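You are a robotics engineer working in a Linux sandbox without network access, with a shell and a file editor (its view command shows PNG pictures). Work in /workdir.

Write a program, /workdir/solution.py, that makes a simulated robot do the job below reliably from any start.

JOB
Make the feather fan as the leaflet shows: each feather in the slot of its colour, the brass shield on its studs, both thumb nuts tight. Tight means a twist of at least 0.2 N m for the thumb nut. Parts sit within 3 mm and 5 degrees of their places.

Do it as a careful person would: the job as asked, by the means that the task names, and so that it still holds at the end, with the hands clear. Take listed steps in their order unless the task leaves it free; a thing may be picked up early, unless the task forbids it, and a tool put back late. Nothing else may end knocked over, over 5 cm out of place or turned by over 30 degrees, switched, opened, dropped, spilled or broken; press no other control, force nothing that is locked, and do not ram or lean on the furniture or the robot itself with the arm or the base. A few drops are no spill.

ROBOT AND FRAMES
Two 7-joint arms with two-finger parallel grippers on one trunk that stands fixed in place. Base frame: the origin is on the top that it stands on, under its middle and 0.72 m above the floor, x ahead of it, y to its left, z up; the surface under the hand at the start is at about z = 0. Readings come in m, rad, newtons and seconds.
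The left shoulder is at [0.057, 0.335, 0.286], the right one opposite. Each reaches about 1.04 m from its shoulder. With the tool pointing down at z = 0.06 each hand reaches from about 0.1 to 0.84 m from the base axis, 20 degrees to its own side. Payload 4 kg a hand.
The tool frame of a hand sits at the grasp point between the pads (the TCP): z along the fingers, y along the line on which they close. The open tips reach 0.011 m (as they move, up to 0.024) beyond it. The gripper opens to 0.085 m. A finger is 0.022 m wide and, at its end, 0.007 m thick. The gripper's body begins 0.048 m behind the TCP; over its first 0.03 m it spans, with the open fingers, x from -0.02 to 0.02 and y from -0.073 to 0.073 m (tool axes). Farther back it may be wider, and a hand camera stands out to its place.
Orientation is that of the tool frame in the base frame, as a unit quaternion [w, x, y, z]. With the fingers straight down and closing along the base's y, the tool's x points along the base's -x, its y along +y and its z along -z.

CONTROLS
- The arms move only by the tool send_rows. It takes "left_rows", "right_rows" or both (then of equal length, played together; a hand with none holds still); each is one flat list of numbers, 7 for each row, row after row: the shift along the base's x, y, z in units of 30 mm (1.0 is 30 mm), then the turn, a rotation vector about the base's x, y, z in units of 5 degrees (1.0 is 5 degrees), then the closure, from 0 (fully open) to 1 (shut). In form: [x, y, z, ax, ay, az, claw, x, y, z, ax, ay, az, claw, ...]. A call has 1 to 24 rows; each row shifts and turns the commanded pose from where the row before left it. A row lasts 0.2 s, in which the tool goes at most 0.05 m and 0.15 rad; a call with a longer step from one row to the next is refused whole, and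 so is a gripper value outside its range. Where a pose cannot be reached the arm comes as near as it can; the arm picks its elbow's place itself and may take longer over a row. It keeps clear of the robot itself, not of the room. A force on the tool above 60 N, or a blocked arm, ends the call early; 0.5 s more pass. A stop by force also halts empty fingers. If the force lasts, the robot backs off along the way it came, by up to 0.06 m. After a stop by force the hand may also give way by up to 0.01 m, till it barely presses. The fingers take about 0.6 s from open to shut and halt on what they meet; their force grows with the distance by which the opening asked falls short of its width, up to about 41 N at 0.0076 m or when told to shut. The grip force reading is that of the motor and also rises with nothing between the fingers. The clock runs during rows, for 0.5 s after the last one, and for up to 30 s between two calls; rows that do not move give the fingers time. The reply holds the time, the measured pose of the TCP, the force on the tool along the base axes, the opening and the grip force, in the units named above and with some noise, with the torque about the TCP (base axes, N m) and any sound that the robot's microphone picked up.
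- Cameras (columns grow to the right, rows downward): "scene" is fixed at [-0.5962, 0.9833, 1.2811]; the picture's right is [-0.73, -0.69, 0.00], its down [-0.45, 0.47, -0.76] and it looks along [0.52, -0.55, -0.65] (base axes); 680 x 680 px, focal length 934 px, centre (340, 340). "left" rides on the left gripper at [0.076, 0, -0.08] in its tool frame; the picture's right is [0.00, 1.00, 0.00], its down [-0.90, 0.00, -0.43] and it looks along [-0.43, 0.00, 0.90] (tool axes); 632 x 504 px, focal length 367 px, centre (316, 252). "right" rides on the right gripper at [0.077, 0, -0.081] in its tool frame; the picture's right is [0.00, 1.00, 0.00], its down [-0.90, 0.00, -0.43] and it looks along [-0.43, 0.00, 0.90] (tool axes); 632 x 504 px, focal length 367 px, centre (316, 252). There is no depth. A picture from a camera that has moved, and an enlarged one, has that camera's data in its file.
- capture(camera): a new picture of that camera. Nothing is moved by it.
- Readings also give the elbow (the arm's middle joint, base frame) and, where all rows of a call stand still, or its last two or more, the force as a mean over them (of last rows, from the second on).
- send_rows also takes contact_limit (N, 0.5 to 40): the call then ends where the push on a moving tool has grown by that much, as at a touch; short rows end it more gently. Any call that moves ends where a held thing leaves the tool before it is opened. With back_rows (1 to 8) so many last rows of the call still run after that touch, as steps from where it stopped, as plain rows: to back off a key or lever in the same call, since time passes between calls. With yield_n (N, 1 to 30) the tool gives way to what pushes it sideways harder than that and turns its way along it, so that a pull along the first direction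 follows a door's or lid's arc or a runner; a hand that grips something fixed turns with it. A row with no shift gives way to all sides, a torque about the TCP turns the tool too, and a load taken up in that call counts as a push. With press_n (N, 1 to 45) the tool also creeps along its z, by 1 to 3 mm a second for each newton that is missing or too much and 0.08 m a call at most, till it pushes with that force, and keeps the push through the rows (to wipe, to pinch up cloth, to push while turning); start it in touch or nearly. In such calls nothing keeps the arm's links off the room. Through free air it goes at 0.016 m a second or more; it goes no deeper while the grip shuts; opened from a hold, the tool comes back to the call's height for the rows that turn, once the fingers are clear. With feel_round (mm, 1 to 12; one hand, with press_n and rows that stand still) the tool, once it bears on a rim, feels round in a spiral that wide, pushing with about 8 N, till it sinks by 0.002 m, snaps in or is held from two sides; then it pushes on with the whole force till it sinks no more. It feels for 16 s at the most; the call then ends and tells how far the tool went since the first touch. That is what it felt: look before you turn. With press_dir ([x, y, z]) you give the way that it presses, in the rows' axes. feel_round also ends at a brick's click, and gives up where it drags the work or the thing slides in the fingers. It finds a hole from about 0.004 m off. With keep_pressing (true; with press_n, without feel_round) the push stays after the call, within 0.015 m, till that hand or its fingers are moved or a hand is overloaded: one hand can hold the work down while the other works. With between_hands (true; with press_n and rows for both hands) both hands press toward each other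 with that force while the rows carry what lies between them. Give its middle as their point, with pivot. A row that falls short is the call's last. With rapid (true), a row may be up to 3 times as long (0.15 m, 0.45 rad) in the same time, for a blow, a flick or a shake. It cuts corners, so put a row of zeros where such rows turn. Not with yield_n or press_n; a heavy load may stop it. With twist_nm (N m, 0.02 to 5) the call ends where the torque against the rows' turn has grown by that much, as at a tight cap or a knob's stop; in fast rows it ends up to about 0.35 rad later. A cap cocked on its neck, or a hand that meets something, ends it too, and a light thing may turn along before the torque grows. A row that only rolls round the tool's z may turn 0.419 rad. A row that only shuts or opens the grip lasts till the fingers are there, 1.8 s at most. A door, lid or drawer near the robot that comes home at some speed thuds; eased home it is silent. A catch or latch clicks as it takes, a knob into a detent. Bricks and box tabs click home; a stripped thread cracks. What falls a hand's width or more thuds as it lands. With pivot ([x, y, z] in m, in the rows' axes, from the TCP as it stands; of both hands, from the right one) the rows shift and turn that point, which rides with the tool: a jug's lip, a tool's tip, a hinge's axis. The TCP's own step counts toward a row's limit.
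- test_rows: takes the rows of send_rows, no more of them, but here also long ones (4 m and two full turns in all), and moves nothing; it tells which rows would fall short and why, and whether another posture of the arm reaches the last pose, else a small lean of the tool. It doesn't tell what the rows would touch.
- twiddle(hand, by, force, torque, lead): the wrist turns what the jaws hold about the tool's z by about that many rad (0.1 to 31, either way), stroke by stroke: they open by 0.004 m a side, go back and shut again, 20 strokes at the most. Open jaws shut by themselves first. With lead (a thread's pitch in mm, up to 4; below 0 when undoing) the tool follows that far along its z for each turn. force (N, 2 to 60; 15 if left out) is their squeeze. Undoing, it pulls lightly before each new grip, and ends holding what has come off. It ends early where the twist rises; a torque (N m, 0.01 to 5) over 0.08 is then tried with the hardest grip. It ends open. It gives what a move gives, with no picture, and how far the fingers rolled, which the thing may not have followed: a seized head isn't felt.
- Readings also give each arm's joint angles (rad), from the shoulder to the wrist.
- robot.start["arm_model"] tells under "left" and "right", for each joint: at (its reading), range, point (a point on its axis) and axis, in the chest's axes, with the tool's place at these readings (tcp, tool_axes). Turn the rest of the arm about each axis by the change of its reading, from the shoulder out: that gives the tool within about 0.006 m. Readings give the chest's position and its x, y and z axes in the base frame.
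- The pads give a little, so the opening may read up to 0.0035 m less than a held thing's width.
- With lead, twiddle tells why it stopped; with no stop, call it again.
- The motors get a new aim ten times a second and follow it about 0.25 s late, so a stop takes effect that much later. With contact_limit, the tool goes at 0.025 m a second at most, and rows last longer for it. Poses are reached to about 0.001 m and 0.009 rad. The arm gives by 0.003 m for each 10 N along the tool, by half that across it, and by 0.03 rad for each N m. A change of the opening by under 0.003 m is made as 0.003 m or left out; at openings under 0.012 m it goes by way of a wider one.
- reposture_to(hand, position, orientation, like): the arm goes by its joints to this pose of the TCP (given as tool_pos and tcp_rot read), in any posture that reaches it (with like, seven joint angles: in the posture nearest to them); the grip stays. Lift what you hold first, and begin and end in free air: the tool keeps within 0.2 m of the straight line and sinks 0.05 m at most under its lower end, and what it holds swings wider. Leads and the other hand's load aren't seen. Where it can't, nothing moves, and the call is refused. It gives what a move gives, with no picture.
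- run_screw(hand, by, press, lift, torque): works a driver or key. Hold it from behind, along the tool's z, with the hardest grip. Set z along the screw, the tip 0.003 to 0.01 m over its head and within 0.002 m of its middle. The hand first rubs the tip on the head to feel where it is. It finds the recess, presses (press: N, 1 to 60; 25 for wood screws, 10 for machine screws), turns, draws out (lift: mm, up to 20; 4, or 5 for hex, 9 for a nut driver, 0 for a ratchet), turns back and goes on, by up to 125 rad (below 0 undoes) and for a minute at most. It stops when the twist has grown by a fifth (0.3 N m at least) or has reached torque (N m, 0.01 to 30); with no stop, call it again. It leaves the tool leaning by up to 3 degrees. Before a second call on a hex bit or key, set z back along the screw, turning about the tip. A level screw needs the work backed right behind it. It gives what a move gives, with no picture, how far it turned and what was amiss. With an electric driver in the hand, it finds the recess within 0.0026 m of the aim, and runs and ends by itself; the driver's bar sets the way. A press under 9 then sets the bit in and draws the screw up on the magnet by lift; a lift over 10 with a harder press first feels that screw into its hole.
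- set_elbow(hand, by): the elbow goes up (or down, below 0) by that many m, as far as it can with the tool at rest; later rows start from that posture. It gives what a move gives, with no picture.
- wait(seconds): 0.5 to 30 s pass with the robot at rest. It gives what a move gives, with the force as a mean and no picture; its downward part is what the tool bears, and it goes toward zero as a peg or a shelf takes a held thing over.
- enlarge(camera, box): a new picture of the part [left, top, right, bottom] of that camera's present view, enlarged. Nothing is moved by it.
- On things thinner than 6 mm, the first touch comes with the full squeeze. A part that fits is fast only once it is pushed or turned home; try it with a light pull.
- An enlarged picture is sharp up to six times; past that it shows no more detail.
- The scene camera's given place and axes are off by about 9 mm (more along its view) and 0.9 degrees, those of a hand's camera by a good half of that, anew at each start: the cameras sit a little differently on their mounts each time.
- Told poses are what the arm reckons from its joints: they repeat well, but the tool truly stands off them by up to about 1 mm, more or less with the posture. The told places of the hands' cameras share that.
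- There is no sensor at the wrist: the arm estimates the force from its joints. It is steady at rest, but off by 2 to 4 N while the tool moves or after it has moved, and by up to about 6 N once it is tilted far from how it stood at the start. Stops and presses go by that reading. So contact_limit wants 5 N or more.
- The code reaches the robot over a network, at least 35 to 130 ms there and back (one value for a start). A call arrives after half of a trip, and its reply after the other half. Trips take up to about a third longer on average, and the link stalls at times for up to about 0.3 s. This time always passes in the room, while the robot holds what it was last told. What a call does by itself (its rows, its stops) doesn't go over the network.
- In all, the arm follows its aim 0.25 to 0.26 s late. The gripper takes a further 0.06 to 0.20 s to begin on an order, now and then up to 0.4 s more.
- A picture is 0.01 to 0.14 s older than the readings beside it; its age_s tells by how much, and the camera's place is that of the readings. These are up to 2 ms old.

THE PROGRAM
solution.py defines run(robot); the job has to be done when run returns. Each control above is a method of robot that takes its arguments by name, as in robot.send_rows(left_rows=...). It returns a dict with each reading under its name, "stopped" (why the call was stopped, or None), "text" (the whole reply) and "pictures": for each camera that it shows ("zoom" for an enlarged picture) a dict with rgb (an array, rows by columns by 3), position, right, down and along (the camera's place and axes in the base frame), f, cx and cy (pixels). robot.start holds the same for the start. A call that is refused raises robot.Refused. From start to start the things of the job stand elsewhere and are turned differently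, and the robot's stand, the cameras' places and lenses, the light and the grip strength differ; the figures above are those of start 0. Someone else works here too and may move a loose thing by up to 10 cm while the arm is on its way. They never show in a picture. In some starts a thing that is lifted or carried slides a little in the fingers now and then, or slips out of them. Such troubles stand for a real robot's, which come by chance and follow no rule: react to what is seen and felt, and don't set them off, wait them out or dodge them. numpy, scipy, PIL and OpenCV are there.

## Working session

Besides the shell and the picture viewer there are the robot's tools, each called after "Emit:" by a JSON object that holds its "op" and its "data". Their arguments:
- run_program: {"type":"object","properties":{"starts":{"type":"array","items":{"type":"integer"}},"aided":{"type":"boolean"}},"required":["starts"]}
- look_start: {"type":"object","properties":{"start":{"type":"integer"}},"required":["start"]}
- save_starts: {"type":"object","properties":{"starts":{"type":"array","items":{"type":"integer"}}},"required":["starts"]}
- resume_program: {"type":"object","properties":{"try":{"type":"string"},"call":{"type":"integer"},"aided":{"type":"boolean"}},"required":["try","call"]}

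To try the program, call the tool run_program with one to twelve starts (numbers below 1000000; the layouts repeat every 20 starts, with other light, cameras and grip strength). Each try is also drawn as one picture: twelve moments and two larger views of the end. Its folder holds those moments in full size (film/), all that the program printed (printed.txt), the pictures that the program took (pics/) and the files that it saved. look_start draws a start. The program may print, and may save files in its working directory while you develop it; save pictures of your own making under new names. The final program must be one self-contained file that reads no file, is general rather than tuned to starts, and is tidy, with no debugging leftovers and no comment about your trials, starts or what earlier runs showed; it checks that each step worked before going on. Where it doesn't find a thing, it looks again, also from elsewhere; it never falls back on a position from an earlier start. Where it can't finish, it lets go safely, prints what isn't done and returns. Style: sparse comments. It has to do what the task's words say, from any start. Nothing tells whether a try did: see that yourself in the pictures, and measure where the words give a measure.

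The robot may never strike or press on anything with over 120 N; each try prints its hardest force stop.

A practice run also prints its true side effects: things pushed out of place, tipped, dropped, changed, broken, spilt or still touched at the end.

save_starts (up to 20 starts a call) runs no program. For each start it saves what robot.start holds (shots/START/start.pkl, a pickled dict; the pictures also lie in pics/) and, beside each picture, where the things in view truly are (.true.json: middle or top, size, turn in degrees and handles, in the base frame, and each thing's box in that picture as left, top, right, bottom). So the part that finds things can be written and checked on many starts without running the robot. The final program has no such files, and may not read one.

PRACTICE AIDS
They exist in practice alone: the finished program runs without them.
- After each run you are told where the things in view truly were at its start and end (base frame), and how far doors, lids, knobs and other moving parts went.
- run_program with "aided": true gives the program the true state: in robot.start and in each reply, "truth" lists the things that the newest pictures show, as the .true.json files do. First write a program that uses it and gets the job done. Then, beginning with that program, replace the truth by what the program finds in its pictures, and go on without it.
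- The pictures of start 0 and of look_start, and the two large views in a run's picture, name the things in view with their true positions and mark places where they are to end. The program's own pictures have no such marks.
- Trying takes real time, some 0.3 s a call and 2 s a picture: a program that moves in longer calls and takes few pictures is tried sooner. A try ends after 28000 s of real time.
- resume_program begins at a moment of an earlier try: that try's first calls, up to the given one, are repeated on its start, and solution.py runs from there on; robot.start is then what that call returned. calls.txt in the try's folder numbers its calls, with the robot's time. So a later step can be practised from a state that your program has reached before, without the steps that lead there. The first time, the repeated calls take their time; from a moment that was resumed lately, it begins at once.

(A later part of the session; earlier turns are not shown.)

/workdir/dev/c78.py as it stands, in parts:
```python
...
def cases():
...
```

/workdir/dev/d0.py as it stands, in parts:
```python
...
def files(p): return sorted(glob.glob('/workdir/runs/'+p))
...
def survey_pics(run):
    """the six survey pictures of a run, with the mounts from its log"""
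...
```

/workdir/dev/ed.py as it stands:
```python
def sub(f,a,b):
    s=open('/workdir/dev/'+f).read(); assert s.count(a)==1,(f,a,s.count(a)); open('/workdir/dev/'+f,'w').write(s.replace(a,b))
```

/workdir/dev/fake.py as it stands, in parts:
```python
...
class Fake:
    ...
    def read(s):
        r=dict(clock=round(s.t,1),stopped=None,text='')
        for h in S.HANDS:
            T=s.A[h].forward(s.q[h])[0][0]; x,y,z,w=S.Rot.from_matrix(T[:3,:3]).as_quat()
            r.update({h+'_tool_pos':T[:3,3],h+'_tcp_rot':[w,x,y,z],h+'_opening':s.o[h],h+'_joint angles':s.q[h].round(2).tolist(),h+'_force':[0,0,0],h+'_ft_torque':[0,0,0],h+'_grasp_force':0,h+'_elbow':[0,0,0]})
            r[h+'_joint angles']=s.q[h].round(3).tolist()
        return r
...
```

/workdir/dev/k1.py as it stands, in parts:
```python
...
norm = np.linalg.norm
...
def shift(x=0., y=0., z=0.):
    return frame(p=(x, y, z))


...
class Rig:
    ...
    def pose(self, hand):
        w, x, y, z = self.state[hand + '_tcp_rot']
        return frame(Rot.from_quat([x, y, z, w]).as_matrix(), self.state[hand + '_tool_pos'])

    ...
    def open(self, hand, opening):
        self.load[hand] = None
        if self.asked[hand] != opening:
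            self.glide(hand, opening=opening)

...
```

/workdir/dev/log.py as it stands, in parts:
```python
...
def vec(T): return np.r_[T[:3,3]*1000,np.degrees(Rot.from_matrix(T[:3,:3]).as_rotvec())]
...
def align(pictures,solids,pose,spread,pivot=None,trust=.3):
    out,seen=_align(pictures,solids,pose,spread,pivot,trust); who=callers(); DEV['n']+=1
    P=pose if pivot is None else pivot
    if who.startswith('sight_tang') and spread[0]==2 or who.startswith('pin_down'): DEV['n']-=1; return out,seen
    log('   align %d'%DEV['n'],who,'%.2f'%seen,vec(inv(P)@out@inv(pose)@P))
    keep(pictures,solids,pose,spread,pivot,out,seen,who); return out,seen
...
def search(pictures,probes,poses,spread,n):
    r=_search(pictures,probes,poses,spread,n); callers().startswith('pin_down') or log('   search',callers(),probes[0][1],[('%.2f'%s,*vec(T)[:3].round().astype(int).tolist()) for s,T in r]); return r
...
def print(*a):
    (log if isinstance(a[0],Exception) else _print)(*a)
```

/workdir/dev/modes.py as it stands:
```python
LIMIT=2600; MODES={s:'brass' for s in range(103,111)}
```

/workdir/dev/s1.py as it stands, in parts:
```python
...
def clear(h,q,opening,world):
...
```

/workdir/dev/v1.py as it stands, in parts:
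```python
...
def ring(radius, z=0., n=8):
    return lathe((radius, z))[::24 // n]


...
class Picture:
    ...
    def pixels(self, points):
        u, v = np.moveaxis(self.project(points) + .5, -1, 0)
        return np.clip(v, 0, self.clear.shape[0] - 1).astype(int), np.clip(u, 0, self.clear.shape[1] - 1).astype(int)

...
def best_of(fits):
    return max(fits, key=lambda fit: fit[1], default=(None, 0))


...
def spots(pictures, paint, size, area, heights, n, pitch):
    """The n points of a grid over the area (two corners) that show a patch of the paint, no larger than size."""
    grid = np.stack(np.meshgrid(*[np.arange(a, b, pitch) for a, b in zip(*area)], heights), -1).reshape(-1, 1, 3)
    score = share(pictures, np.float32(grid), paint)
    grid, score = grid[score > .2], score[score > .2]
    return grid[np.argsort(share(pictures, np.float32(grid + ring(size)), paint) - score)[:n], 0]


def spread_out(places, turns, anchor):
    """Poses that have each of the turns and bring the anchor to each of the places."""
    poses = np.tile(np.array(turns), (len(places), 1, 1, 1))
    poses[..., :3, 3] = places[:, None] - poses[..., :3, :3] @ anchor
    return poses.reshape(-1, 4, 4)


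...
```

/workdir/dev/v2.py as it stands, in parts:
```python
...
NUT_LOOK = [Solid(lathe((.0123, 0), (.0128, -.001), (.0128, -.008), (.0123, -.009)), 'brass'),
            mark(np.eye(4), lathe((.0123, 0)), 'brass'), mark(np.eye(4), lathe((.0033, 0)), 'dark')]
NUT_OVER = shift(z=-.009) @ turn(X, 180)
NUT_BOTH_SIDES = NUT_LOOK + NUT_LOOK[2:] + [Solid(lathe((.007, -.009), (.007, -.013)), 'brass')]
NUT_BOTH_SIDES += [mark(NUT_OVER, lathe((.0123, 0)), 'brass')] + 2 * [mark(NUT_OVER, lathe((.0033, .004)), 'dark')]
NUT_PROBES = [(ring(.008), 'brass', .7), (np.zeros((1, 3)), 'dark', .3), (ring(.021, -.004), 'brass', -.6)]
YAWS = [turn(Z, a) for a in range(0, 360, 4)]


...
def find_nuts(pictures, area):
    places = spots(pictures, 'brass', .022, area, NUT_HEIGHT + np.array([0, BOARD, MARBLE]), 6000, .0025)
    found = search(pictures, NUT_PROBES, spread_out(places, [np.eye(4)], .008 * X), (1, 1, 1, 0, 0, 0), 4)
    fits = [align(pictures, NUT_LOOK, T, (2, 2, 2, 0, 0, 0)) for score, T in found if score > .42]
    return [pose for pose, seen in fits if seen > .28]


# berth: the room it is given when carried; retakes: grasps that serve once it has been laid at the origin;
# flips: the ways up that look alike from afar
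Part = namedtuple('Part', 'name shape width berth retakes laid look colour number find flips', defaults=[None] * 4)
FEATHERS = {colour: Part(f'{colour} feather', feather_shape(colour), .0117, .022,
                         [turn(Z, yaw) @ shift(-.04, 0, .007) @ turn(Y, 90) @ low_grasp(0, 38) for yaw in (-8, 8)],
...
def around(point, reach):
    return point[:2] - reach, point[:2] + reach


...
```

```bash
cd /workdir/dev; cat c78.py | head -40; cat dry2.py; cat dry.py | head -80; cat c37.py | head -70
```

```text
exec(open('c59.py').read().split("if __name__")[0])
# one record per search, with the true nuts of that moment
def cases():
    for run in ('028_start103','028_start106','028_start107','028_start109','028_start110','026_start88','026_start89','024_start66','027_start91'):
        last=None; odd=[]; k=0
        for l in open('/workdir/runs/%s/log.txt'%run):
            if 'ODD' in l: odd=[t for t in eval(l.split('ODD')[1]) if t[0]=='thumb nut']; k=0
            m=re.match(r' *([\d.]+) +align (\d+) find_nuts<seek',l)
            if m and m[1]!=last:
                last=m[1]; k+=1
                if odd and k==1 and float(last)<1000:
                    r=recs(run,int(m[2]))[0]; r['nuts']=odd; yield r
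if __name__=='__main__':
  ims=[]; done=set()
  for r in cases():
    for t in r['nuts']:
        key=(r['f'][14:26],tuple(t[1]))
        if key in done or not (t[1][2]>.03 or t[3] not in (0,180)) or t[1][2]==.046: continue
        done.add(key); print(r['f'][14:],t)
        for p in (r['ps']*3)[:3]:
            im=np.clip(p.rgb*255*1.4,0,255).astype(np.uint8); c=p.project(np.array(t[1]))
            ims.append(cv2.resize(cv2.getRectSubPix(im,(80,80),tuple(map(float,c))),None,fx=3,fy=3,interpolation=cv2.INTER_CUBIC))
  while len(ims)%6: ims.append(ims[0]*0)
  cv2.imwrite('/workdir/pics/m.png',np.vstack([np.hstack(ims[i:i+6]) for i in range(0,len(ims),6)])[...,::-1])
"""smoke test of a dev build: dry2.py MODE"""
import sys
exec(open('/workdir/dev/dry.py').read().split("if __name__")[0])
r,j=make(0); S.MODE=sys.argv[1]; S.LIMIT=3000
S.Job.survey=lambda self:know(self); S.Job.sight_foot=lambda self,*a:(self.foot,.5); S.find_hole=lambda ps,pose:pose
_seize=S.Rig.seize
def sz(self,hand,part,*a): r.want=part.width; return _seize(self,hand,part,*a)
S.Rig.seize=sz; S.Job.sight_nut=lambda j,h,a:.0 if j.started and len(j.fitted)>1 and sys._getframe(1).f_code.co_name=="tighten" else .006
F2.capture=lambda s,**k:{'truth':[]}
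S.run(r); print(open('/tmp/f/log.txt').read()[-600:])
"""Dry run of the motions with ideal perception."""
import os; os.environ['OMP_NUM_THREADS']='1';os.environ['OPENBLAS_NUM_THREADS']='1'
import sys,time,numpy as np
os.makedirs('/tmp/f',exist_ok=True); os.chdir('/tmp/f')
sys.path[:0]=['/workdir','/workdir/dev']; import solution as S; from fake import Fake
from solution import *
class F2(Fake):
    want=.0117
    def send_rows(s,**k):
        r=Fake.send_rows(s,**k)
        for h in HANDS:
            if h+'_rows' in k: s.o[h]=max(.085*(1-k[h+'_rows'][-1]),s.want if k[h+'_rows'][-1]==1 else 0)
        return s.read()
class P:
    def __init__(s,h): s.hand=h
    def hide(s,*a): return s
def make(n):
    r=F2(n); S.Cameras.take=lambda self,h,*a,**k:P(h); S.share=lambda *a:1; S.align=lambda ps,so,pose,*a:(pose,.6)
    j=Job(Spy(r))
    return r,j
def know(j):
    j.move_foot(shift(.31,.085)); j.loose={SHIELD.name:[shift(.209,-.29,.017)],NUT.name:[shift(.215,y,.022) for y in (.27,.34)]}
    j.holes=[Socket(shift(x,y,RACK),holds=c) for x,y,c in [(.3,.265,'brown'),(.3,.327,'red'),(.3,.389,'red'),(.38,.295,'brown'),(.38,.357,'green'),(.38,.419,'green'),(.3,-.235,'blue'),(.3,-.297,'yellow'),(.3,-.359,'blue'),(.38,-.265,'yellow'),(.38,-.327,'white')]]
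    j.surveyed=True
if __name__=='__main__':
    r,j=make(int(sys.argv[1])); t=time.time()
    print([len(j.look_over(*o)) for o in OVERVIEWS],r.t)
    top=np.array([.337,.085,.075])
    for h in HANDS: print(h,[len(list(j.views(h,[(top,*v,.27)],.2))) for v in ((0,-22),(0,12),(-50,0),(50,0),(-90,0),(90,0))],r.t)
    know(j)
    for row in j.rows: j.fill(row); print(r.t,time.time()-t)
    r.want=.018; j.fit_shield(); r.want=.0254; j.sight_nut=lambda *a:0.
    for n in (0,1): j.start_nut(n); j.tighten()
    j.withdraw(); print(r.t,time.time()-t)
    import resource; print('MB',resource.getrusage(resource.RUSAGE_SELF).ru_maxrss/1000)
exec(open('/workdir/dev/dry.py').read().split("if __name__")[0])
import pickle,re
P.pose=np.eye(4)
def fresh(nlong=0,nshort=0):
    r,j=make(0); know(j); j.park('left'); j.park('right')
    for s in j.rows[0][:nlong]+j.rows[1][:nshort]:
        h=[h for h in j.holes if h.holds==s.colour][-1]; s.holds,h.holds=h.holds,None
    return r,j
S.Job.follow_foot=lambda s:None; S.find_hole=lambda ps,pose:pose
def rv(v): return nudge(np.r_[np.array(v[:3])/1000,np.radians(v[3:])])
def lost(j,c): h=[h for h in j.holes if h.holds==c][0]; h.holds=None
def flat_after(T):
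    yaw=np.degrees(np.arctan2(T[1,2],T[0,2])); return shift(*T[:2,3],.015)@turn(Z,yaw)@turn(Y,92)
which=sys.argv[1]
if which=='lay':
  for colour,hand,g,w in (('green','left',feather_grasp(195,30),.0029),('red','left',feather_grasp(-105,42),.0117),('white','right',low_grasp(15,90),.0117),('green','right',low_grasp(75,60),.0117)):
    r,j=fresh(2) if colour!='white' else fresh(6,2); lost(j,colour); t=time.time()
    j.go(hand,[shift(.3,.05*SIDE[hand],.25)@pointing(0,20)]); r.want=r.o[hand]=w; j.rig.asked[hand]=0; j.rig.state=r.read()
    L=j.rig.load[hand]=Load(FEATHERS[colour],inv(g),w); L.shelved=True
    j.set_down(hand,L); T=j.held(hand); print(colour,hand,'laid',S.vec(T),'axis',T[:3,2]*10,'roll',T[2,1],round(time.time()-t))
    j.rig.load[hand]=None; j.let_go(); r.want=.0117; t=time.time()
    j.pick_up(colour,flat_after(T)); print('   missing',j.missing(),round(time.time()-t))
if which=='drag':
    r,j=fresh(6,1); lost(j,'blue'); t=time.time(); T=rv([354.2,374.1,16.5,-77.7,30.3,27.5]); r.want=.0117
    print(j.pick_up('blue',T),j.last_place,j.missing(),round(time.time()-t))
    T[:2,3]+=j.last_place[:2]-apply(T,.0145*Z)[:2]; print(j.pick_up('blue',T),j.last_place,j.missing(),round(time.time()-t))
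    r,j=fresh(0); lost(j,'red'); t=time.time(); T=rv([341.7,336.1,15.4,64.1,66.5,-87.2])
    j.recover=lambda c:j.pick_up(c,T if not j.hand or 1 else T)
    print(j.persist(j.fill,j.rows[0]),j.missing(),[s.holds for s in j.rows[0]],round(time.time()-t))
if which=='brass':
    for v in ([256.3,-36.8,31.8,16.5,-.2,-4.9],[262.9,7.4,44.5,18,1.5,-11.9],[221.4,22.2,19.2,.5,-28,0],[215,-280,17,0,0,12],[205,-300,17,0,0,-10]):
        r,j=fresh(6,5); j.loose['shield']=[rv(v)]; r.want=.018; t=time.time(); S.DEV['job']=j
        for k in range(3):
            try: j.fit_shield(); print(v,'ok',k,round(time.time()-t)); break
            except Mishap as e:
                print('  ',e)
                if not j.hand or not j.rig.load[j.hand]: break
                h=j.hand; L=j.rig.load[h]; j.set_down(h,L); T=j.held(h); j.rig.load[h]=None; j.let_go(); j.loose['shield']=[T]; print('   laid',S.vec(T))
    for v in ([267,51,47],[260,224,22],[230,60,22],[300,-50,22],[295,110,47],[330,340,22]):
        r,j=fresh(6,5); j.loose['shield']=[]; j.fitted.append((SHIELD,SHIELD_SEAT)); j.loose['thumb nut']=[rv(v+[0,0,0])]; r.want=.0254; j.sight_nut=lambda *a:0.; t=time.time()
        try: j.start_nut(1); print(v,'ok',round(time.time()-t))
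        except Mishap as e: print(v,e)

if which=='map':
    for nl,ns in ((2,0),(6,2)):
        r,j=fresh(nl,ns); world=j.world(); part=FEATHERS['white' if ns else 'green']
        for yaw in range(90,271,30):
            o=[]
            for x in (.25,.29,.33,.37):
                o.append(' '.join(''.join(h[0] if all(j.grade(h,approach(shift(x,y,BOARD)@turn(Z,yaw)@T),.018,world)>.6 for T in part.retakes) else '.' for h in HANDS) for y in (-.16,-.13,-.1,-.07,.25,.3,.35)))
            print(nl,ns,yaw,' | '.join(o))
```

```bash
cd /workdir/dev; cat k1.py
```

```text
"""Builds the feather fan: the long row, the short row, the shield, the two thumb nuts."""
from collections import Counter, namedtuple
from functools import cache
from heapq import heappop, heappush
from itertools import combinations_with_replacement, count, islice, product

import cv2
import numpy as np
from scipy.ndimage import gaussian_filter1d
from scipy.optimize import least_squares
from scipy.sparse.csgraph import shortest_path
from scipy.spatial import ConvexHull
from scipy.spatial.distance import cdist
from scipy.spatial.transform import Rotation as Rot

HANDS = ('left', 'right')
OTHER = {'left': 'right', 'right': 'left'}
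SIDE = {'left': 1, 'right': -1}
X, Y, Z = np.eye(3)
inv = np.linalg.inv
norm = np.linalg.norm


class Mishap(Exception):
    """A step did not work."""


class NoWay(Mishap):
    """An arm cannot get to a pose."""


# ---- geometry

def unit(v):
    return v / norm(v, axis=-1, keepdims=True)


def frame(R=np.eye(3), p=(0, 0, 0)):
    T = np.eye(4)
    T[:3, :3], T[:3, 3] = R, p
    return T


def shift(x=0., y=0., z=0.):
    return frame(p=(x, y, z))


def turn(axis, deg):
    return frame(Rot.from_rotvec(np.radians(deg) * axis).as_matrix())


def nudge(v):
    return frame(Rot.from_rotvec(v[3:6]).as_matrix(), v[:3])


def apply(T, points):
    return np.asarray(points) @ T[:3, :3].T + T[:3, 3]


def level(T, height):
    return shift(*T[:2, 3], height) @ turn(Z, np.degrees(np.arctan2(T[1, 0], T[0, 0])))


def pointing(heading, tilt):
    """Tool leaning by tilt from the vertical, its fingers toward heading, its camera underneath."""
    return turn(Z, heading) @ turn(Y, 180 - tilt)


def balls(points, radius):
    points = np.reshape(points, (-1, 3))
    return np.c_[points, np.broadcast_to(radius, len(points))]


def rod(a, b, radius, n):
    return balls(np.linspace(a, b, n), radius)


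def slab(xs, ys, top, radius):
    axes = [np.linspace(a + radius, b - radius, int((b - a) / radius / 1.4) + 1) for a, b in (xs, ys)]
    return balls(np.stack(np.meshgrid(*axes, top - radius), -1), radius)


def placed(T, shape):
    return np.c_[apply(T, shape[:, :3]), shape[:, 3]]


def ball_gap(centres, radii, shape):
    """Least distance, up to 5 cm, between each set of balls and a shape."""
    gaps, radii = [], np.reshape(radii, (-1, 1))
    for points in centres:
        low, high = (points - radii).min(0) - .05, (points + radii).max(0) + .05
        near = shape[((shape[:, :3] + shape[:, 3:] > low) & (shape[:, :3] - shape[:, 3:] < high)).all(1)]
        gaps.append((cdist(points, near[:, :3]) - near[:, 3] - radii).min(initial=.05))
    return np.array(gaps)


# ---- the robot's body

MAST = np.vstack([rod((0, 0, .03), (0, 0, .09), .055, 2), rod((-.07, 0, .1), (.09, 0, .1), .035, 6),
                  rod((0, 0, .09), (-.144, 0, .715), .028, 20), rod((-.144, 0, .715), (-.14, 0, .87), .035, 5),
                  rod((-.14, 0, .87), (0, 0, .83), .07, 4)])
LINK_RADII = np.repeat([.05, .052, .048, .045], [6, 12, 10, 4])
HAND_BALLS = np.array([[0, 0, -.02, .07], [.02, 0, -.08, .09], [.02, 0, -.14, .09]])
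CAMERA = frame(np.c_[Y, unit(np.array([-.9, 0, -.43])), unit(np.array([-.43, 0, .9]))], (.076, 0, -.08))


def fingertip(opening):
    return np.sqrt(.0575 ** 2 - (opening / 2 - .0055) ** 2) - .033


def hand_boxes(opening):
    h, tip = opening / 2, fingertip(opening)
    finger = [(.011, h, h + .0065, tip - .006, tip),
              (.011, h, h + .013, tip - .0375, tip - .006),
              (.0135, h, h + .022, tip - .046, tip - .0375),
              (.0195, max(0, h - .012), h + .032, tip - .064, tip - .046),
              (.0195, 0, max(.052, h + .031), tip - .078, tip - .064),
              (.0195, 0, max(.063, h + .028), -.095, tip - .078)]
    boxes = [(-x, x, *sorted((s * a, s * b)), c, d) for x, a, b, c, d in finger for s in (-1, 1)]
    boxes += [(-.0375, .0375, -.0425, .0425, -.15, -.075), (-.055, -.03, -.02, .02, -.125, -.083),
              (.03, .1, -.047, .047, -.125, -.078), (-.045, .085, -.05, .05, -.185, -.125)]
    return np.reshape(boxes, (-1, 3, 2))


def hand_gap(T, opening, shape, floor):
    """Least distance between the hand, at each of the poses T, and a set of balls."""
    boxes = hand_boxes(opening)
    middle, half = boxes.mean(2), np.diff(boxes)[..., 0] / 2
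    T = np.reshape(T, (-1, 4, 4))
    local = (shape[:, :3] - T[:, None, :3, 3]) @ T[:, :3, :3]
    i, j = np.nonzero((np.abs(local - [.02, 0, -.08]) - shape[:, 3:] < [.11, .105, .135]).all(2))
    d = np.abs(local[i, j, None] - middle) - half
    d = norm(np.maximum(d, 0), axis=2) + np.minimum(d.max(2), 0)
    gap = (T[:, 2, :3] @ middle.T - np.abs(T[:, 2, :3]) @ half.T).min(1) + T[:, 2, 3] - floor
    np.minimum.at(gap, i, d.min(1) - shape[j, 3])
    return np.minimum(gap, .03)


class Arm:
    """Kinematics of one arm, for many postures at once."""

    def __init__(self, start, hand):
        model, chest = start['arm_model'][hand], np.array(start['chest position'])
        self.at, self.axis = np.array(model['at']), unit(np.array(model['axis']))
        self.low, self.high = np.array(model['range']).T
        self.point = np.array(model['point']) + chest
        self.tool = frame(Rot.from_matrix(np.array(model['tool_axes']).T).as_matrix(), model['tcp'] + chest)
        self.cross = np.array([np.cross(np.eye(3), a) for a in self.axis])
        self.seeds = np.random.default_rng(0).uniform(self.low, self.high, (96, 7)) * [1, .5, 1, 1, 1, .8, 1]

    def forward(self, q):
        d = (np.atleast_2d(q) - self.at)[..., None, None]
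        turns = np.eye(3) + np.sin(d) * self.cross + (1 - np.cos(d)) * (self.cross @ self.cross)
        T = np.tile(np.eye(4), (len(d), 1, 1))
        points, axes = np.empty((2, len(d), 7, 3))
        R, t = T[:, :3, :3], T[:, :3, 3]
        for i in range(7):
            points[:, i], axes[:, i] = R @ self.point[i] + t, R @ self.axis[i]
            R = R @ turns[:, i]
            t = points[:, i] - R @ self.point[i]
        T[:, :3, :3], T[:, :3, 3] = R, t
        T = T @ self.tool
        return T, points, np.concatenate([np.cross(axes, T[:, None, :3, 3] - points), .3 * axes], 2)

    def inverse(self, goal, q, steps=20):
        q = np.array(np.atleast_2d(q), float)
        for _ in range(steps):
            T, _, J = self.forward(q)
            spin = Rot.from_matrix(goal[..., :3, :3] @ T[:, :3, :3].transpose(0, 2, 1)).as_rotvec()
            error = np.c_[goal[..., :3, 3] - T[:, :3, 3], .3 * spin]
            good = norm(error, axis=1) < 1e-4
            if good.all():
                break
            dq = (J @ np.linalg.solve(J.transpose(0, 2, 1) @ J + 1e-4 * np.eye(6), error[..., None]))[..., 0]
            q += dq * np.minimum(1, .6 / (np.abs(dq).max(1, keepdims=True) + 1e-9))
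        return q, good

    def ease(self, q):
        """1 where every joint is far enough from its stops for the arm to follow rows calmly."""
        slack = np.minimum(q - self.low, self.high - q)
        return (slack / [.4, .4, .4, .12, .4, .3, .4]).min(-1)

    def agility(self, q):
        return np.linalg.svd(self.forward(q)[2], compute_uv=False)[:, -1] / .06

    def links(self, q):
        T, points, _ = self.forward(q)
        shoulder, elbow, wrist = points[:, 1], points[:, 3], points[:, 5]
        flange = T[:, :3, 3] - .19 * T[:, :3, 2]
        spans = [(shoulder * [1, 1, 0], shoulder, 6), (shoulder, elbow, 12), (elbow, wrist, 10), (wrist, flange, 4)]
        return T, np.concatenate([np.linspace(a, b, n + 1, axis=1)[:, 1:] for a, b, n in spans], 1)


class Load:
    """What a hand holds, with its pose in the tool frame."""

    def __init__(self, part, pose, width):
        self.part, self.shape, self.pose, self.width, self.shelved = part, part.shape, pose, width, False


class Rig:
    """Both arms, with what they hold."""

    def __init__(self, robot):
        self.robot, self.state = robot, robot.start
        self.arms = {h: Arm(robot.start, h) for h in HANDS}
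        self.asked = {h: self.opening(h) for h in HANDS}
        self.load = dict.fromkeys(HANDS)
        self.aim, self.setbacks = None, []
        self.random = np.random.default_rng(0)

    def joints(self, hand):
        return np.array(self.state[hand + '_joint angles'])

    def pose(self, hand):
        w, x, y, z = self.state[hand + '_tcp_rot']
        return frame(Rot.from_quat([x, y, z, w]).as_matrix(), self.state[hand + '_tool_pos'])

    def opening(self, hand):
        return self.state[hand + '_opening']

    def body(self, hand, q):
        T, links = self.arms[hand].links(q)
        return np.vstack([balls(links[0], LINK_RADII), [[*links[0, 5], .065]], placed(T[0], HAND_BALLS)])

    def link_gap(self, links, world):
        """links: for each posture, one or more sets of the balls that make up the arm."""
        links = links[..., 8:, :].reshape(len(links), -1, 3)
        radii = np.resize(LINK_RADII[8:], links.shape[1])
        room = np.minimum(links - [-.35, -.9, 0], [.9, .9, 1.4] - links).min(2) - radii
        return np.minimum(ball_gap(links, radii, world), room.min(1)) - .01

    def postures(self, hand, path, world):
        """Postures at the first pose of a path, for each a grade (1 if it follows the path with ease) and where its
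        links pass. A path that has gone wrong more than once grades lower, so that another one gets its turn."""
        arm, none = self.arms[hand], (np.zeros((0, 7)), np.zeros(0), None)
        spans = [norm(apply(T, [0, 0, -.31]) - arm.point[1]) for T in path]
        if min(spans) < .245 or max(spans) > .73:
            return none
        q, good = arm.inverse(path[0], np.vstack([arm.seeds, self.joints(hand)]))
        q = (q + np.pi) % (2 * np.pi) - np.pi
        q = first = q[good & (arm.ease(q) > .1)]
        if not len(q):
            return none
        grade, links = np.ones(len(q)), []
        for T in path:
            q, good = arm.inverse(T, q, 8)
            grade = np.min([grade, good, arm.ease(q), arm.agility(q)], 0)
            links.append(arm.links(q)[1])
        links = np.stack(links, 1)
        grade = np.minimum(grade, self.link_gap(links, world) / .015)
        failures = sum(h == hand and norm((T - path[0]) * [1, 1, 1, 8]) < .16 for h, T in self.setbacks)
        return first[grade > 0], grade[grade > 0] * .6 ** max(0, failures - 1), links[grade > 0]

    def route(self, hand, goal, world):
        """Postures that lead to the goal on straight lines of the joints."""
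        arm, start, load = self.arms[hand], self.joints(hand), self.load[hand]
        near = np.vstack([world, self.body(hand, start)[:6]])

        def gaps(q):
            T, links = arm.links(q)
            gap = np.minimum(hand_gap(T, self.opening(hand), near, BOARD), self.link_gap(links, world))
            if load:
                held = apply(load.pose, load.shape[:, :3]) @ T[:, :3, :3].transpose(0, 2, 1) + T[:, None, :3, 3]
                gap = np.min([gap, ball_gap(held, load.shape[:, 3], near), held[..., 2].min(1) - BOARD], 0)
            return gap, T[:, :3, 3]

        end_gaps, ends = gaps([start, goal])

        def free(q):
            gap, p = gaps(q)
            need = (end_gaps - .003 + .1 * norm(p[:, None] - ends, axis=2)).min(1)
            return gap > np.minimum(need, load.part.berth if load else .022), p

        def passable(a, b, stray):
            for n in (7, int(np.abs(b - a) @ [.7, .7, .5, .5, .35, .35, .1] / .02) + 3):
                ok, p = free(np.linspace(a, b, n))
                line = np.linspace(p[0], p[-1], n)
                if not ok.all() or norm(p - line, axis=1).max() > stray or p[:, 2].min() < line[:, 2].min() - .04:
                    return False
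            return True

        if passable(start, goal, .05 if load else .15):
            return [goal]
        for spread, stray in ((.1, .04), (.25, .05), (.5, .08), (.9, .15)):
            t = np.clip(self.random.uniform(-.1, 1.1, (200, 1)), 0, 1)
            via = start + t * (goal - start) + self.random.normal(0, spread, (200, 7)) * self.random.random((200, 1))
            T = arm.forward(via)[0]
            T[:, :3, 3] = ends[0] + t * (ends[1] - ends[0]) + self.random.normal(0, stray / 2, (200, 3))
            T[:, 2, 3] += self.random.uniform(0, .2, 200)
            via = arm.inverse(T, via, 5)[0]
            nodes = np.vstack([start, goal, via[(arm.ease(via) > .1) & (arm.agility(via) > .4) & free(via)[0]]])
            p = arm.forward(nodes)[0][:, :3, 3]
            cost = np.abs(nodes[:, None] - nodes).max(2) + 4 * norm(p[:, None] - p, axis=2) + .3
            tested = set()
            for _ in range(150):
                before = shortest_path(cost, indices=0, return_predecessors=True)[1]
                if before[1] < 0:
                    break
                way = [1]
                while way[0]:
                    way.insert(0, before[way[0]])
                for edge in zip(way, way[1:]):
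                    if edge not in tested and not passable(*nodes[list(edge)], stray if load else .15):
                        cost[edge] = cost[edge[::-1]] = 0
                        break
                    tested.add(edge)
                else:
                    return nodes[way[1:]]
        return None

    def take_up(self, hand, goals, world):
        """Brings the arm into the first of the postures to which it finds a way."""
        world = np.vstack([world, self.body(OTHER[hand], self.joints(OTHER[hand]))])
        routes = (self.route(hand, goal, world) for goal in goals)
        return any(route is not None and all(self.reposture(hand, via) for via in route) for route in routes)

    def travel(self, hand, path, world, then=None):
        """Brings the tool to the first pose of a path, in a posture that suits it and the path that comes next."""
        beside = np.vstack([world, self.body(OTHER[hand], self.joints(OTHER[hand]))])
        self.aim = hand, path[0]
        q, grade, _ = self.postures(hand, path, beside)
        if len(q):
            merit = 3 * grade + 2 * self.arms[hand].forward(q)[1][:, 3, 2] - .1 * np.abs(q[:, [0, 2]]).sum(1)
            merit -= (.6 if self.load[hand] else .25) * np.abs(q - self.joints(hand)).max(1)
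            later, grade, _ = self.postures(hand, then, beside) if then else ((), (), ())
            if len(later):
                merit += (3 * grade - .6 * np.abs(q[:, None] - later).max(2)).max(1)
            q = q[np.argsort(-merit)[:5]]
        if not self.take_up(hand, q, world):
            raise NoWay(f'the {hand} arm finds no way to {np.round(path[0][:3, 3], 2)}')

    def reposture(self, hand, q, splits=2):
        T = self.arms[hand].forward(q)[0][0]
        x, y, z, w = Rot.from_matrix(T[:3, :3]).as_quat().tolist()
        try:
            self.take_in(self.robot.reposture_to(hand=hand, position=T[:3, 3].tolist(), orientation=[w, x, y, z],
                                                 like=q.tolist()))
        except self.robot.Refused:
            return splits > 0 and all(self.reposture(hand, via, splits - 1) for via in ((self.joints(hand) + q) / 2, q))
        if self.state['stopped']:
            raise Mishap(f'the {hand} arm was stopped on its way')
        return norm(self.pose(hand)[:3, 3] - T[:3, 3]) < .01

    def take_in(self, reply):
        self.state = reply
        for hand, load in self.load.items():
            if load and abs(self.opening(hand) - load.width) > .0018:
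                load.width = self.opening(hand)
                raise Mishap(f'the {load.part.name} slipped in the {hand} hand')

    def send(self, hand, rows, **options):
        claw = np.clip(1 - self.asked[hand] / .085, 0, 1)
        for i in range(0, len(rows), 24):
            flat = [float(v) for row in rows[i:i + 24] for v in (*row, claw)]
            self.take_in(self.robot.send_rows(**{hand + '_rows': flat}, **options))
            if self.state['stopped']:
                return False
        return True

    def glide(self, hand, *poses, step=.015, opening=None, **options):
        """Sets the opening, then goes on straight lines through the poses; False if the move was stopped."""
        rows, here = [], self.pose(hand)
        if opening is not None:
            self.asked[hand], rows = opening, [np.zeros(6)]
        for T in poses:
            move, spin = T[:3, 3] - here[:3, 3], Rot.from_matrix(T[:3, :3] @ here[:3, :3].T).as_rotvec()
            n = int(max(norm(move) / step, norm(spin) / .145)) + 1
            rows += [np.r_[move / .03, spin / np.radians(5)] / n] * n
            here = T
        return self.send(hand, rows, **options)

    def reach_for(self, hand, goal):
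        """Creeps toward the goal; False if it touches first. The force reading wavers, so a touch has to be felt twice."""
        return any(self.glide(hand, goal, step=.0015, contact_limit=limit) for limit in (6, 7))

    def open(self, hand, opening):
        self.load[hand] = None
        if self.asked[hand] != opening:
            self.glide(hand, opening=opening)

    def seize(self, hand, part, pose, grasp):
        if norm((pose @ grasp - self.pose(hand))[:3, 3]) > .005:
            raise Mishap(f'the {hand} hand does not get to the {part.name}')
        self.glide(hand, opening=0)
        if abs(self.opening(hand) - part.width) > .002:
            raise Mishap(f'the {hand} hand missed the {part.name}')
        self.load[hand] = Load(part, inv(self.pose(hand)) @ pose, self.opening(hand))

    def move(self, hand, by, step=.008, **options):
        return self.glide(hand, shift(*by) @ self.pose(hand), step=step, **options)
```

```bash
cd /workdir/dev; cat w1.py j0.py
```

```text
# ---- the parts, in metres; a feather's frame lies where its tang enters a slot, z along the quill

BOARD, RACK, MARBLE = .009, .0315, .031
ARCH_AXIS, ARCH_RADIUS, TANG = .007, .074, .0205
ROWS = ((.0492, {-40: 'red', -24: 'green', -8: 'brown', 8: 'brown', 24: 'green', 40: 'red'}),
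        (.0192, {-32: 'yellow', -16: 'blue', 0: 'white', 16: 'blue', 32: 'yellow'}))
LENGTH = dict(red=.1545, green=.1545, brown=.1545, yellow=.1095, blue=.1095, white=.1095)
STUDS, STUD_TOP = np.array([[-.038, -.068, MARBLE], [-.038, .068, MARBLE]]), .047
SHIELD_SEAT, NUT_HEIGHT, NUT_SEAT, PITCH = shift(-.032, 0, MARBLE), .013, .0465, .001


def on_arch(x, angle, radius=ARCH_RADIUS):
    return shift(x, 0, ARCH_AXIS) @ turn(X, -angle) @ shift(z=radius)


STEM = np.vstack([rod((0, 0, .008), (0, 0, .023), .006, 4), rod((0, 0, .003 - TANG), (0, 0, 0), .003, 4)])


def feather_shape(colour):
    length, parts = LENGTH[colour], [STEM]
    for z in np.arange(.03, length, .006):
        half = min(.017, .006 + .031 * (z - .028) / (length - .028), .008 + .6 * (length - z)) - .0015
        parts.append(rod((0, -half, z), (0, half, z), .0015, 5))
    return np.vstack(parts)


RACK_SHAPE = slab((-.012, .012), (-.02, .02), 0, .006)
FOOT_SHAPE = np.vstack([slab((-.065, .065), (-.12, .12), MARBLE, .008)]
                       + [placed(on_arch(0, a), rod((.014, 0, -.006), (.054, 0, -.006), .006, 6)) for a in range(-70, 71, 7)]
                       + [rod(s, s + .013 * Z, .003, 4) for s in STUDS])
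SHIELD_SHAPE = np.vstack([slab((-.02, .032), (-.082, .082), .003, .0045), rod((0, 0, .005), (0, 0, .012), .009, 2)]
                         + [placed(turn(X, a), rod((.0305, 0, .02), (.0305, 0, .045), .003, 5)) for a in range(-90, 91, 12)])
NUT_SHAPE = balls([[.0065 * np.cos(a), .0065 * np.sin(a), -.0065] for a in np.arange(6) * np.pi / 3], .0065)


def feather_grasp(heading, tilt, reach=.011):
    """The tool in a feather's frame: the pads hold the collar and pass under the vane."""
    return shift(z=.025) @ pointing(heading, tilt) @ shift(.011, 0, reach - .025)


def low_grasp(heading, tilt):
    """For a lying feather: the fingertips reach only just past its axis."""
    return feather_grasp(heading, tilt, .005 / np.sin(np.radians(tilt)))


def shield_grasp(heading, tilt):
    return shift(z=.0045 + .011 * np.sin(np.radians(max(tilt, 8)))) @ pointing(heading, tilt) @ shift(z=-.0235)


def nut_grasp(heading, tilt, depth=.009):
    return shift(z=-depth) @ pointing(heading, tilt) @ shift(z=-.023)


GRASP_OPENING, RELEASE_OPENING = .02, .0155
# where a lying feather can be pinched: how far from the collar's middle, how thick it is there, at which tilts
PINCHES = ((0, .0117, (30, 38, 45, 60, 90)), (-.01, .0117, (45, 60, 90)), (.009, .0117, (90,)), (-.028, .0062, (60, 90)))
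PADS = shift(-.008, 0, .019)
GRASPS = [(heading, tilt) for headings, tilts in (((-15, 15, 165, 195), (30, 25, 35, 22)),
                                                  ((-105, -75, 75, 105), (35, 30, 42)),
                                                  ((-45, 45, 135, 225), (35, 40, 45)))
          for tilt in tilts for heading in headings]
BRASS_GRASPS = [(side * heading, tilt) for tilt in (8, 0, 16, 28, 40, 50)
                for heading in (15, 30, 45, 60, 0, *range(75, 181, 15)) for side in (-1, 1)]
# A nut that lies collar up is taken from the side, to be turned over, or else from above, to be moved.
NUT_GRASPS = [nut_grasp(*way) for way in BRASS_GRASPS] + [
    shift(z=-.0055) @ pointing(heading, tilt) @ shift(x, 0, z)
    for tilt, x, z in ((115, .0085, -.02), (180, 0, -.0205), (195, 0, -.0205)) for heading in range(0, 360, 15)]


def feather_path(seat, grasp):
    """Tool poses: standing off, over the slot, in the slot, and drawn back from the collar."""
    return [seat @ shift(z=.035) @ grasp @ shift(z=-.055), seat @ shift(z=TANG + .005) @ grasp, seat @ grasp,
            seat @ grasp @ shift(z=-.028)]


def approach(tool):
    return [shift(z=.06) @ tool @ shift(z=-.04), tool @ shift(z=-.025), tool]


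def heading_and_tilt(grasp):
    return np.degrees([np.arctan2(grasp[1, 2], grasp[0, 2]), np.arccos(np.clip(-grasp[2, 2], -1, 1))])


def feather_laid(grasp):
    """How a feather is laid on the table from this grasp: nearly level, its vane as flat as the hand allows."""
    heading, _ = heading_and_tilt(grasp)
    roll = np.clip((heading + 90) % 180 - 90, -45, 45) - heading
    return shift(-.06, 0, .004) @ turn(Y, 75) @ shift(z=TANG) @ turn(Z, roll)


def nut_laid(grasp):
    """Flat or, if it is held from the side, so far over on its edge that it tips collar down."""
    heading, tilt = heading_and_tilt(grasp)
    lean, height = (0, .014) if tilt < 60 else (tilt - 48, .016) if tilt < 145 else (180, .001)
    return shift(z=height) @ turn(Y, lean) @ turn(Z, -heading)


class Socket:
    """A slot of the arch (with its colour and angle) or a hole in a rack."""

    def __init__(self, pose, colour=None, angle=0, holds=None):
        self.pose, self.colour, self.angle, self.holds = pose, colour, angle, holds

    def feather_pose(self):
        sag = 3.4 * np.sign(self.angle)
        return self.pose @ shift(z=-.01) @ turn(X, -sag) @ shift(z=.01)


# ---- the order of the moves

class Planner:
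    """Finds which feather goes where next, with which hand and grasp. The feathers keep the way they face;
    one that no hand can carry straight to its slot rests in an empty rack hole and is taken anew."""

    def __init__(self, rig, fixed, parked):
        bodies = {hand: rig.body(hand, parked[hand]) for hand in HANDS}
        self.rig, self.fixed = rig, np.vstack([fixed] + [body[:6] for body in bodies.values()])
        self.worlds = {hand: np.vstack([fixed, bodies[OTHER[hand]]]) for hand in HANDS}
        self.gap, self.postures, self.reach = cache(self.gap), cache(self.postures), cache(self.reach)

    def gap(self, socket, grasp, opening, other, colour):
        off, over, home, back = feather_path(socket.pose, feather_grasp(*grasp))
        if other is None:
            world = self.fixed
        elif other is socket:
            shape = FEATHERS[colour].shape
            return hand_gap(home, .0116, placed(socket.pose, shape[shape[:, 2] > .04]), BOARD)[0] + .001
        elif norm(other.pose[:3, 3] - socket.pose[:3, 3]) > .25:
            return 1
        else:
            world = placed(other.feather_pose(), FEATHERS[colour].shape)
        return min(hand_gap([home, back, off], opening, world, BOARD).min(),
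                   hand_gap([over, (over + home) / 2], .012, world, BOARD).min())

    def postures(self, socket, grasp, hand):
        return self.rig.postures(hand, feather_path(socket.pose, feather_grasp(*grasp)), self.worlds[hand])

    def reach(self, socket, grasp, hand, other, colour):
        _, grades, links = self.postures(socket, grasp, hand)
        if other is None or not len(grades):
            return grades
        return self.rig.link_gap(links, placed(other.feather_pose(), FEATHERS[colour].shape)) / .015

    def best_grasp(self, source, target, filled):
        others = [(None, None)] + [(s, c) for s, c in filled.items() if s is not source]
        best = np.inf, None
        for rank, grasp in enumerate(GRASPS):
            if rank * .01 > best[0]:
                break
            gap = self.gap(source, grasp, 0, source, filled[source])
            for socket, opening in ((source, GRASP_OPENING), (target, RELEASE_OPENING)):
                for other, colour in others:
                    if gap > -.002:
                        gap = min(gap, self.gap(socket, grasp, opening, other, colour))
            for hand in HANDS:
                grade = min(1, (gap + .002) / .004)
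                for socket in (source, target):
                    if grade > 0:
                        grades = np.min([self.reach(socket, grasp, hand, *other) for other in others], 0)
                        grade = min(grade, grades.max(initial=0))
                if grade > 0:
                    best = min(best, (rank * .01 + 8 * (1 - grade) ** 2, (hand, grasp)))
        return best

    def spare(self, holes, row, colour):
        """The empty slot of that colour which can best be filled after the rest of its row."""
        stay = {hole: hole.holds for hole in holes if hole.holds and all(hole.holds != s.colour for s in row)}

        def cost(slot):
            filled = {s: s.colour for s in row if s is not slot} | stay
            return min(self.best_grasp(hole, slot, filled | {hole: colour})[0] for hole in holes if hole not in stay)

        return min((s for s in row if s.colour == colour and not s.holds), key=cost, default=None)

    def plan(self, holes, row, slots):
        order = count()
        heap, seen = [(0, 0, 0, {s: s.holds for s in holes + slots if s.holds}, [], ())], set()
        while heap:
            guess, _, cost, filled, moves, legs = heappop(heap)
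            if len(legs) > 1:
                source, target = legs[:2]
                extra, way = self.best_grasp(source, target, filled)
                if way:
                    filled = {target if s is source else s: colour for s, colour in filled.items()}
                    heappush(heap, (guess + extra, -next(order), cost + extra, filled, moves + [legs[:2] + way], legs[1:]))
            elif frozenset(filled.items()) not in seen:
                seen.add(frozenset(filled.items()))
                empty = [s for s in row if s not in filled]
                if not empty:
                    return moves
                for source, slot in product(holes, empty):
                    if filled.get(source) == slot.colour:
                        for legs in [(source, slot)] + [(source, rest, slot) for rest in holes if rest not in filled]:
                            paid = cost + len(legs) - 1
                            heappush(heap, (paid + 1.1 * len(empty), -next(order), paid, filled, moves, legs))
        raise Mishap('no way to bring the remaining feathers to their slots')
```

```bash
cd /workdir/dev; cp v2.py old/v2_028post.py; cp j1.py old/j1_028post.py; python - <<'E'
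from ed import sub
sub('v2.py', """NUT_PROBES = [(ring(.008), 'brass', .7), (np.zeros((1, 3)), 'dark', .3), (ring(.021, -.004), 'brass', -.6)]
""", """NUT_PROBES = [(ring(.008), 'brass', .7), (np.zeros((1, 3)), 'dark', .3), (ring(.021, -.004), 'brass', -.6)]
BORE_PROBES = [(ring(.001, n=4), 'bore', .6), (ring(.0075), 'brass', .5), (ring(.0075), 'bore', -.6)]
""")
sub('v2.py', """    fits = [align(pictures, NUT_LOOK, T, (2, 2, 2, 0, 0, 0)) for score, T in found if score > .42]
    return [pose for pose, seen in fits if seen > .28]
""", """    fits = [align(pictures, NUT_LOOK, T, (2, 2, 2, 0, 0, 0)) for score, T in found if score > .42]
    # Against the shield only a nut's bore stands out.
    places = spots(pictures, 'bore', .0075, area, np.arange(.012, .052, .004), 4000, .0015)
    found = search(pictures, BORE_PROBES, spread_out(places, [np.eye(4)], 0 * Z), (1, 1, 2, 0, 0, 0), 4)
    fits += [best_of(align(pictures, NUT_BOTH_SIDES, T @ flip, (1, 1, 1.5, 0, 0, 0))
                     for flip in (np.eye(4), shift(z=-.004) @ NUT_OVER)) for score, T in found if score > .95]
    return [pose for pose, seen in fits if seen > .27]
""")
E
./build.sh log.py start.py modes.py e24.py
cat > c80.py <<'E'
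exec(open('c78.py').read().split("if __name__=='__main__':\n  ims")[0])
def report(name,ps,area,nuts):
    t=time.time(); found=find_nuts(ps,area); o=[]
    for T in found:
        m=[n for n in nuts if norm(np.array(n[1][:2])-T[:2,3])<.008]
        o.append('%s flip%d:%s z%d/%s'%('' if m else 'FALSE%s '%vec(T)[:2].round().astype(int),T[2,2]<0,m[0][3] if m else '',T[2,3]*1000,m[0][1][2] if m else ''))
    miss=[n[1:] for n in nuts if all(norm(np.array(n[1][:2])-T[:2,3])>.008 for T in found) and any(p.clear[p.pixels(np.array(n[1]))] for p in ps)]
    print(name,'%.1f'%(time.time()-t),' | '.join(o),'MISS %s'%miss if miss else '',flush=True)
if sys.argv[1]=='drop':
    done=set()
    for r in cases():
        key=(r['f'][14:26],str(r['nuts']))
        if key in done or len(r['ps'])>3: continue
        done.add(key); c=np.mean([p.pose[:3,3] for p in r['ps']],0); report(r['f'][19:-4],r['ps'],np.array(around(c,.28)),r['nuts'])
else:
    for d in files('028_*')[:6]:
        run=os.path.basename(d); report(run,survey_pics(run),np.array([[.1,-.55],[.55,.55]]),[('n',[.215,y,.016],0,0) for y in (.27,.34)])
E
(timeout 400 python c80.py survey > /tmp/c80s.txt 2>&1 &) ; timeout 400 python c80.py drop; cat /tmp/c80s.txt
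```

```text
1929 /workdir/solution.py
tart103/a0046 1.0  flip0:180 z19/0.016 MISS [([0.219, 0.145, 0.021], -147.0, 90)]
tart106/a0041 1.2  flip0:180 z20/0.016 |  flip0:180 z19/0.016 |  flip0:180 z19/0.016 |  flip1:180 z10/0.016 
tart106/a0074 1.2  flip0:0 z22/0.016 |  flip0:0 z20/0.016 |  flip0:0 z21/0.016 |  flip0:0 z22/0.016 
tart106/a0096 1.2  flip0:0 z52/0.046 |  flip0:0 z52/0.046 MISS [([0.29, 0.039, 0.041], -61.0, 180)]
tart107/a0036 1.0  flip0:0 z11/0.007 |  flip0:0 z11/0.007 MISS [([0.256, 0.14, 0.04], -76.0, 33)]
tart107/a0066 0.9  flip0:0 z50/0.046 | FALSE[276  -1]  flip0: z25/ |  flip0:0 z52/0.046 MISS [([0.256, 0.14, 0.04], -76.0, 33)]
tart109/a0036 1.2  flip0:180 z20/0.016 |  flip0:180 z10/0.007 |  flip0:180 z11/0.007 |  flip0:180 z21/0.016 
tart109/a0058 0.8  flip0:180 z19/0.016 MISS [([0.247, -0.093, 0.021], 146.0, 154)]
tart109/a0070 1.0  flip0:0 z21/0.016 |  flip0:180 z19/0.016 |  flip0:0 z20/0.016 |  flip0:180 z19/0.016 
tart109/a0087 1.1  flip0:0 z22/0.016 |  flip0:0 z21/0.016 |  flip0:0 z22/0.016 |  flip0:0 z21/0.016 
tart109/a0109 1.1  flip0:0 z21/0.016 |  flip0:0 z50/0.046 |  flip0:0 z21/0.016 |  flip0:0 z52/0.046 
tart110/a0036 1.1  flip0:180 z20/0.016 |  flip0:180 z18/0.016 |  flip0:180 z21/0.016 |  flip0:180 z21/0.016 
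tart110/a0056 1.2  flip0:0 z22/0.016 |  flip0:0 z21/0.016 |  flip0:0 z22/0.016 |  flip0:0 z22/0.016 
tart110/a0078 1.1  flip0:0 z21/0.016 |  flip0:0 z52/0.046 |  flip0:0 z21/0.016 
tart110/a0087 1.3  flip0:0 z21/0.016 |  flip0:0 z53/0.046 |  flip0:0 z21/0.016 
tart110/a0096 1.1  flip0:0 z50/0.046 |  flip0:180 z46/0.041 |  flip0:0 z52/0.046 |  flip0:180 z45/0.041 
tart110/a0108 1.2  flip0:0 z51/0.046 |  flip0:0 z53/0.046 MISS [([0.271, 0.036, 0.041], 40.0, 180)]
tart88/a0037 1.1  flip0:180 z18/0.016 |  flip0:180 z17/0.016 |  flip0:180 z19/0.016 |  flip0:180 z19/0.016 
tart88/a0051 1.1  flip0:180 z19/0.016 |  flip0:180 z19/0.016 |  flip1:180 z38/0.046 
tart88/a0058 0.8  MISS [([0.272, 0.017, 0.046], -15.0, 180), ([0.221, 0.157, 0.021], 93.0, 90)]
tart89/a0032 1.0  flip0:180 z19/0.016 |  flip0:0 z47/0.041 |  flip0:180 z20/0.016 
tart89/a0056 1.0  flip0:0 z45/0.041 |  flip0:180 z46/0.046 |  flip0:0 z45/0.041 
tart89/a0063 1.0  flip0:180 z45/0.046 MISS [([0.279, 0.057, 0.041], 112.0, 180)]
tart66/a0042 0.9  flip0:0 z22/0.016 |  flip0:180 z21/0.016 |  flip0:0 z22/0.016 
tart66/a0058 1.1  flip0:0 z23/0.016 |  flip0:0 z23/0.016 | FALSE[271  18]  flip0: z53/ MISS [([0.231, 0.116, 0.016], -94.0, 180)]
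tart66/a0065 1.1  flip0:180 z20/0.016 |  flip0:180 z49/0.046 |  flip0:180 z20/0.016 |  flip0:180 z52/0.046 
tart66/a0072 1.0  flip0:0 z22/0.016 |  flip0:0 z22/0.016 MISS [([0.272, 0.017, 0.046], -55.0, 180)]
028_start103 2.9  flip0:0 z21/0.016 |  flip0:0 z20/0.016 |  flip0:0 z21/0.016 |  flip0:0 z20/0.016 
028_start104 2.8  flip0:0 z22/0.016 |  flip0:0 z22/0.016 |  flip0:0 z22/0.016 |  flip0:0 z22/0.016 
028_start105 2.8  flip0:0 z22/0.016 |  flip0:0 z24/0.016 
028_start106 2.8  flip0:0 z21/0.016 |  flip0:0 z21/0.016 |  flip0:0 z21/0.016 |  flip0:0 z21/0.016 
028_start107 2.8  flip0:0 z20/0.016 |  flip0:0 z21/0.016 |  flip0:0 z21/0.016 |  flip0:0 z20/0.016 
028_start108 2.8  flip0:0 z23/0.016 |  flip0:0 z23/0.016 |  flip0:0 z23/0.016 |  flip0:0 z23/0.016 
```

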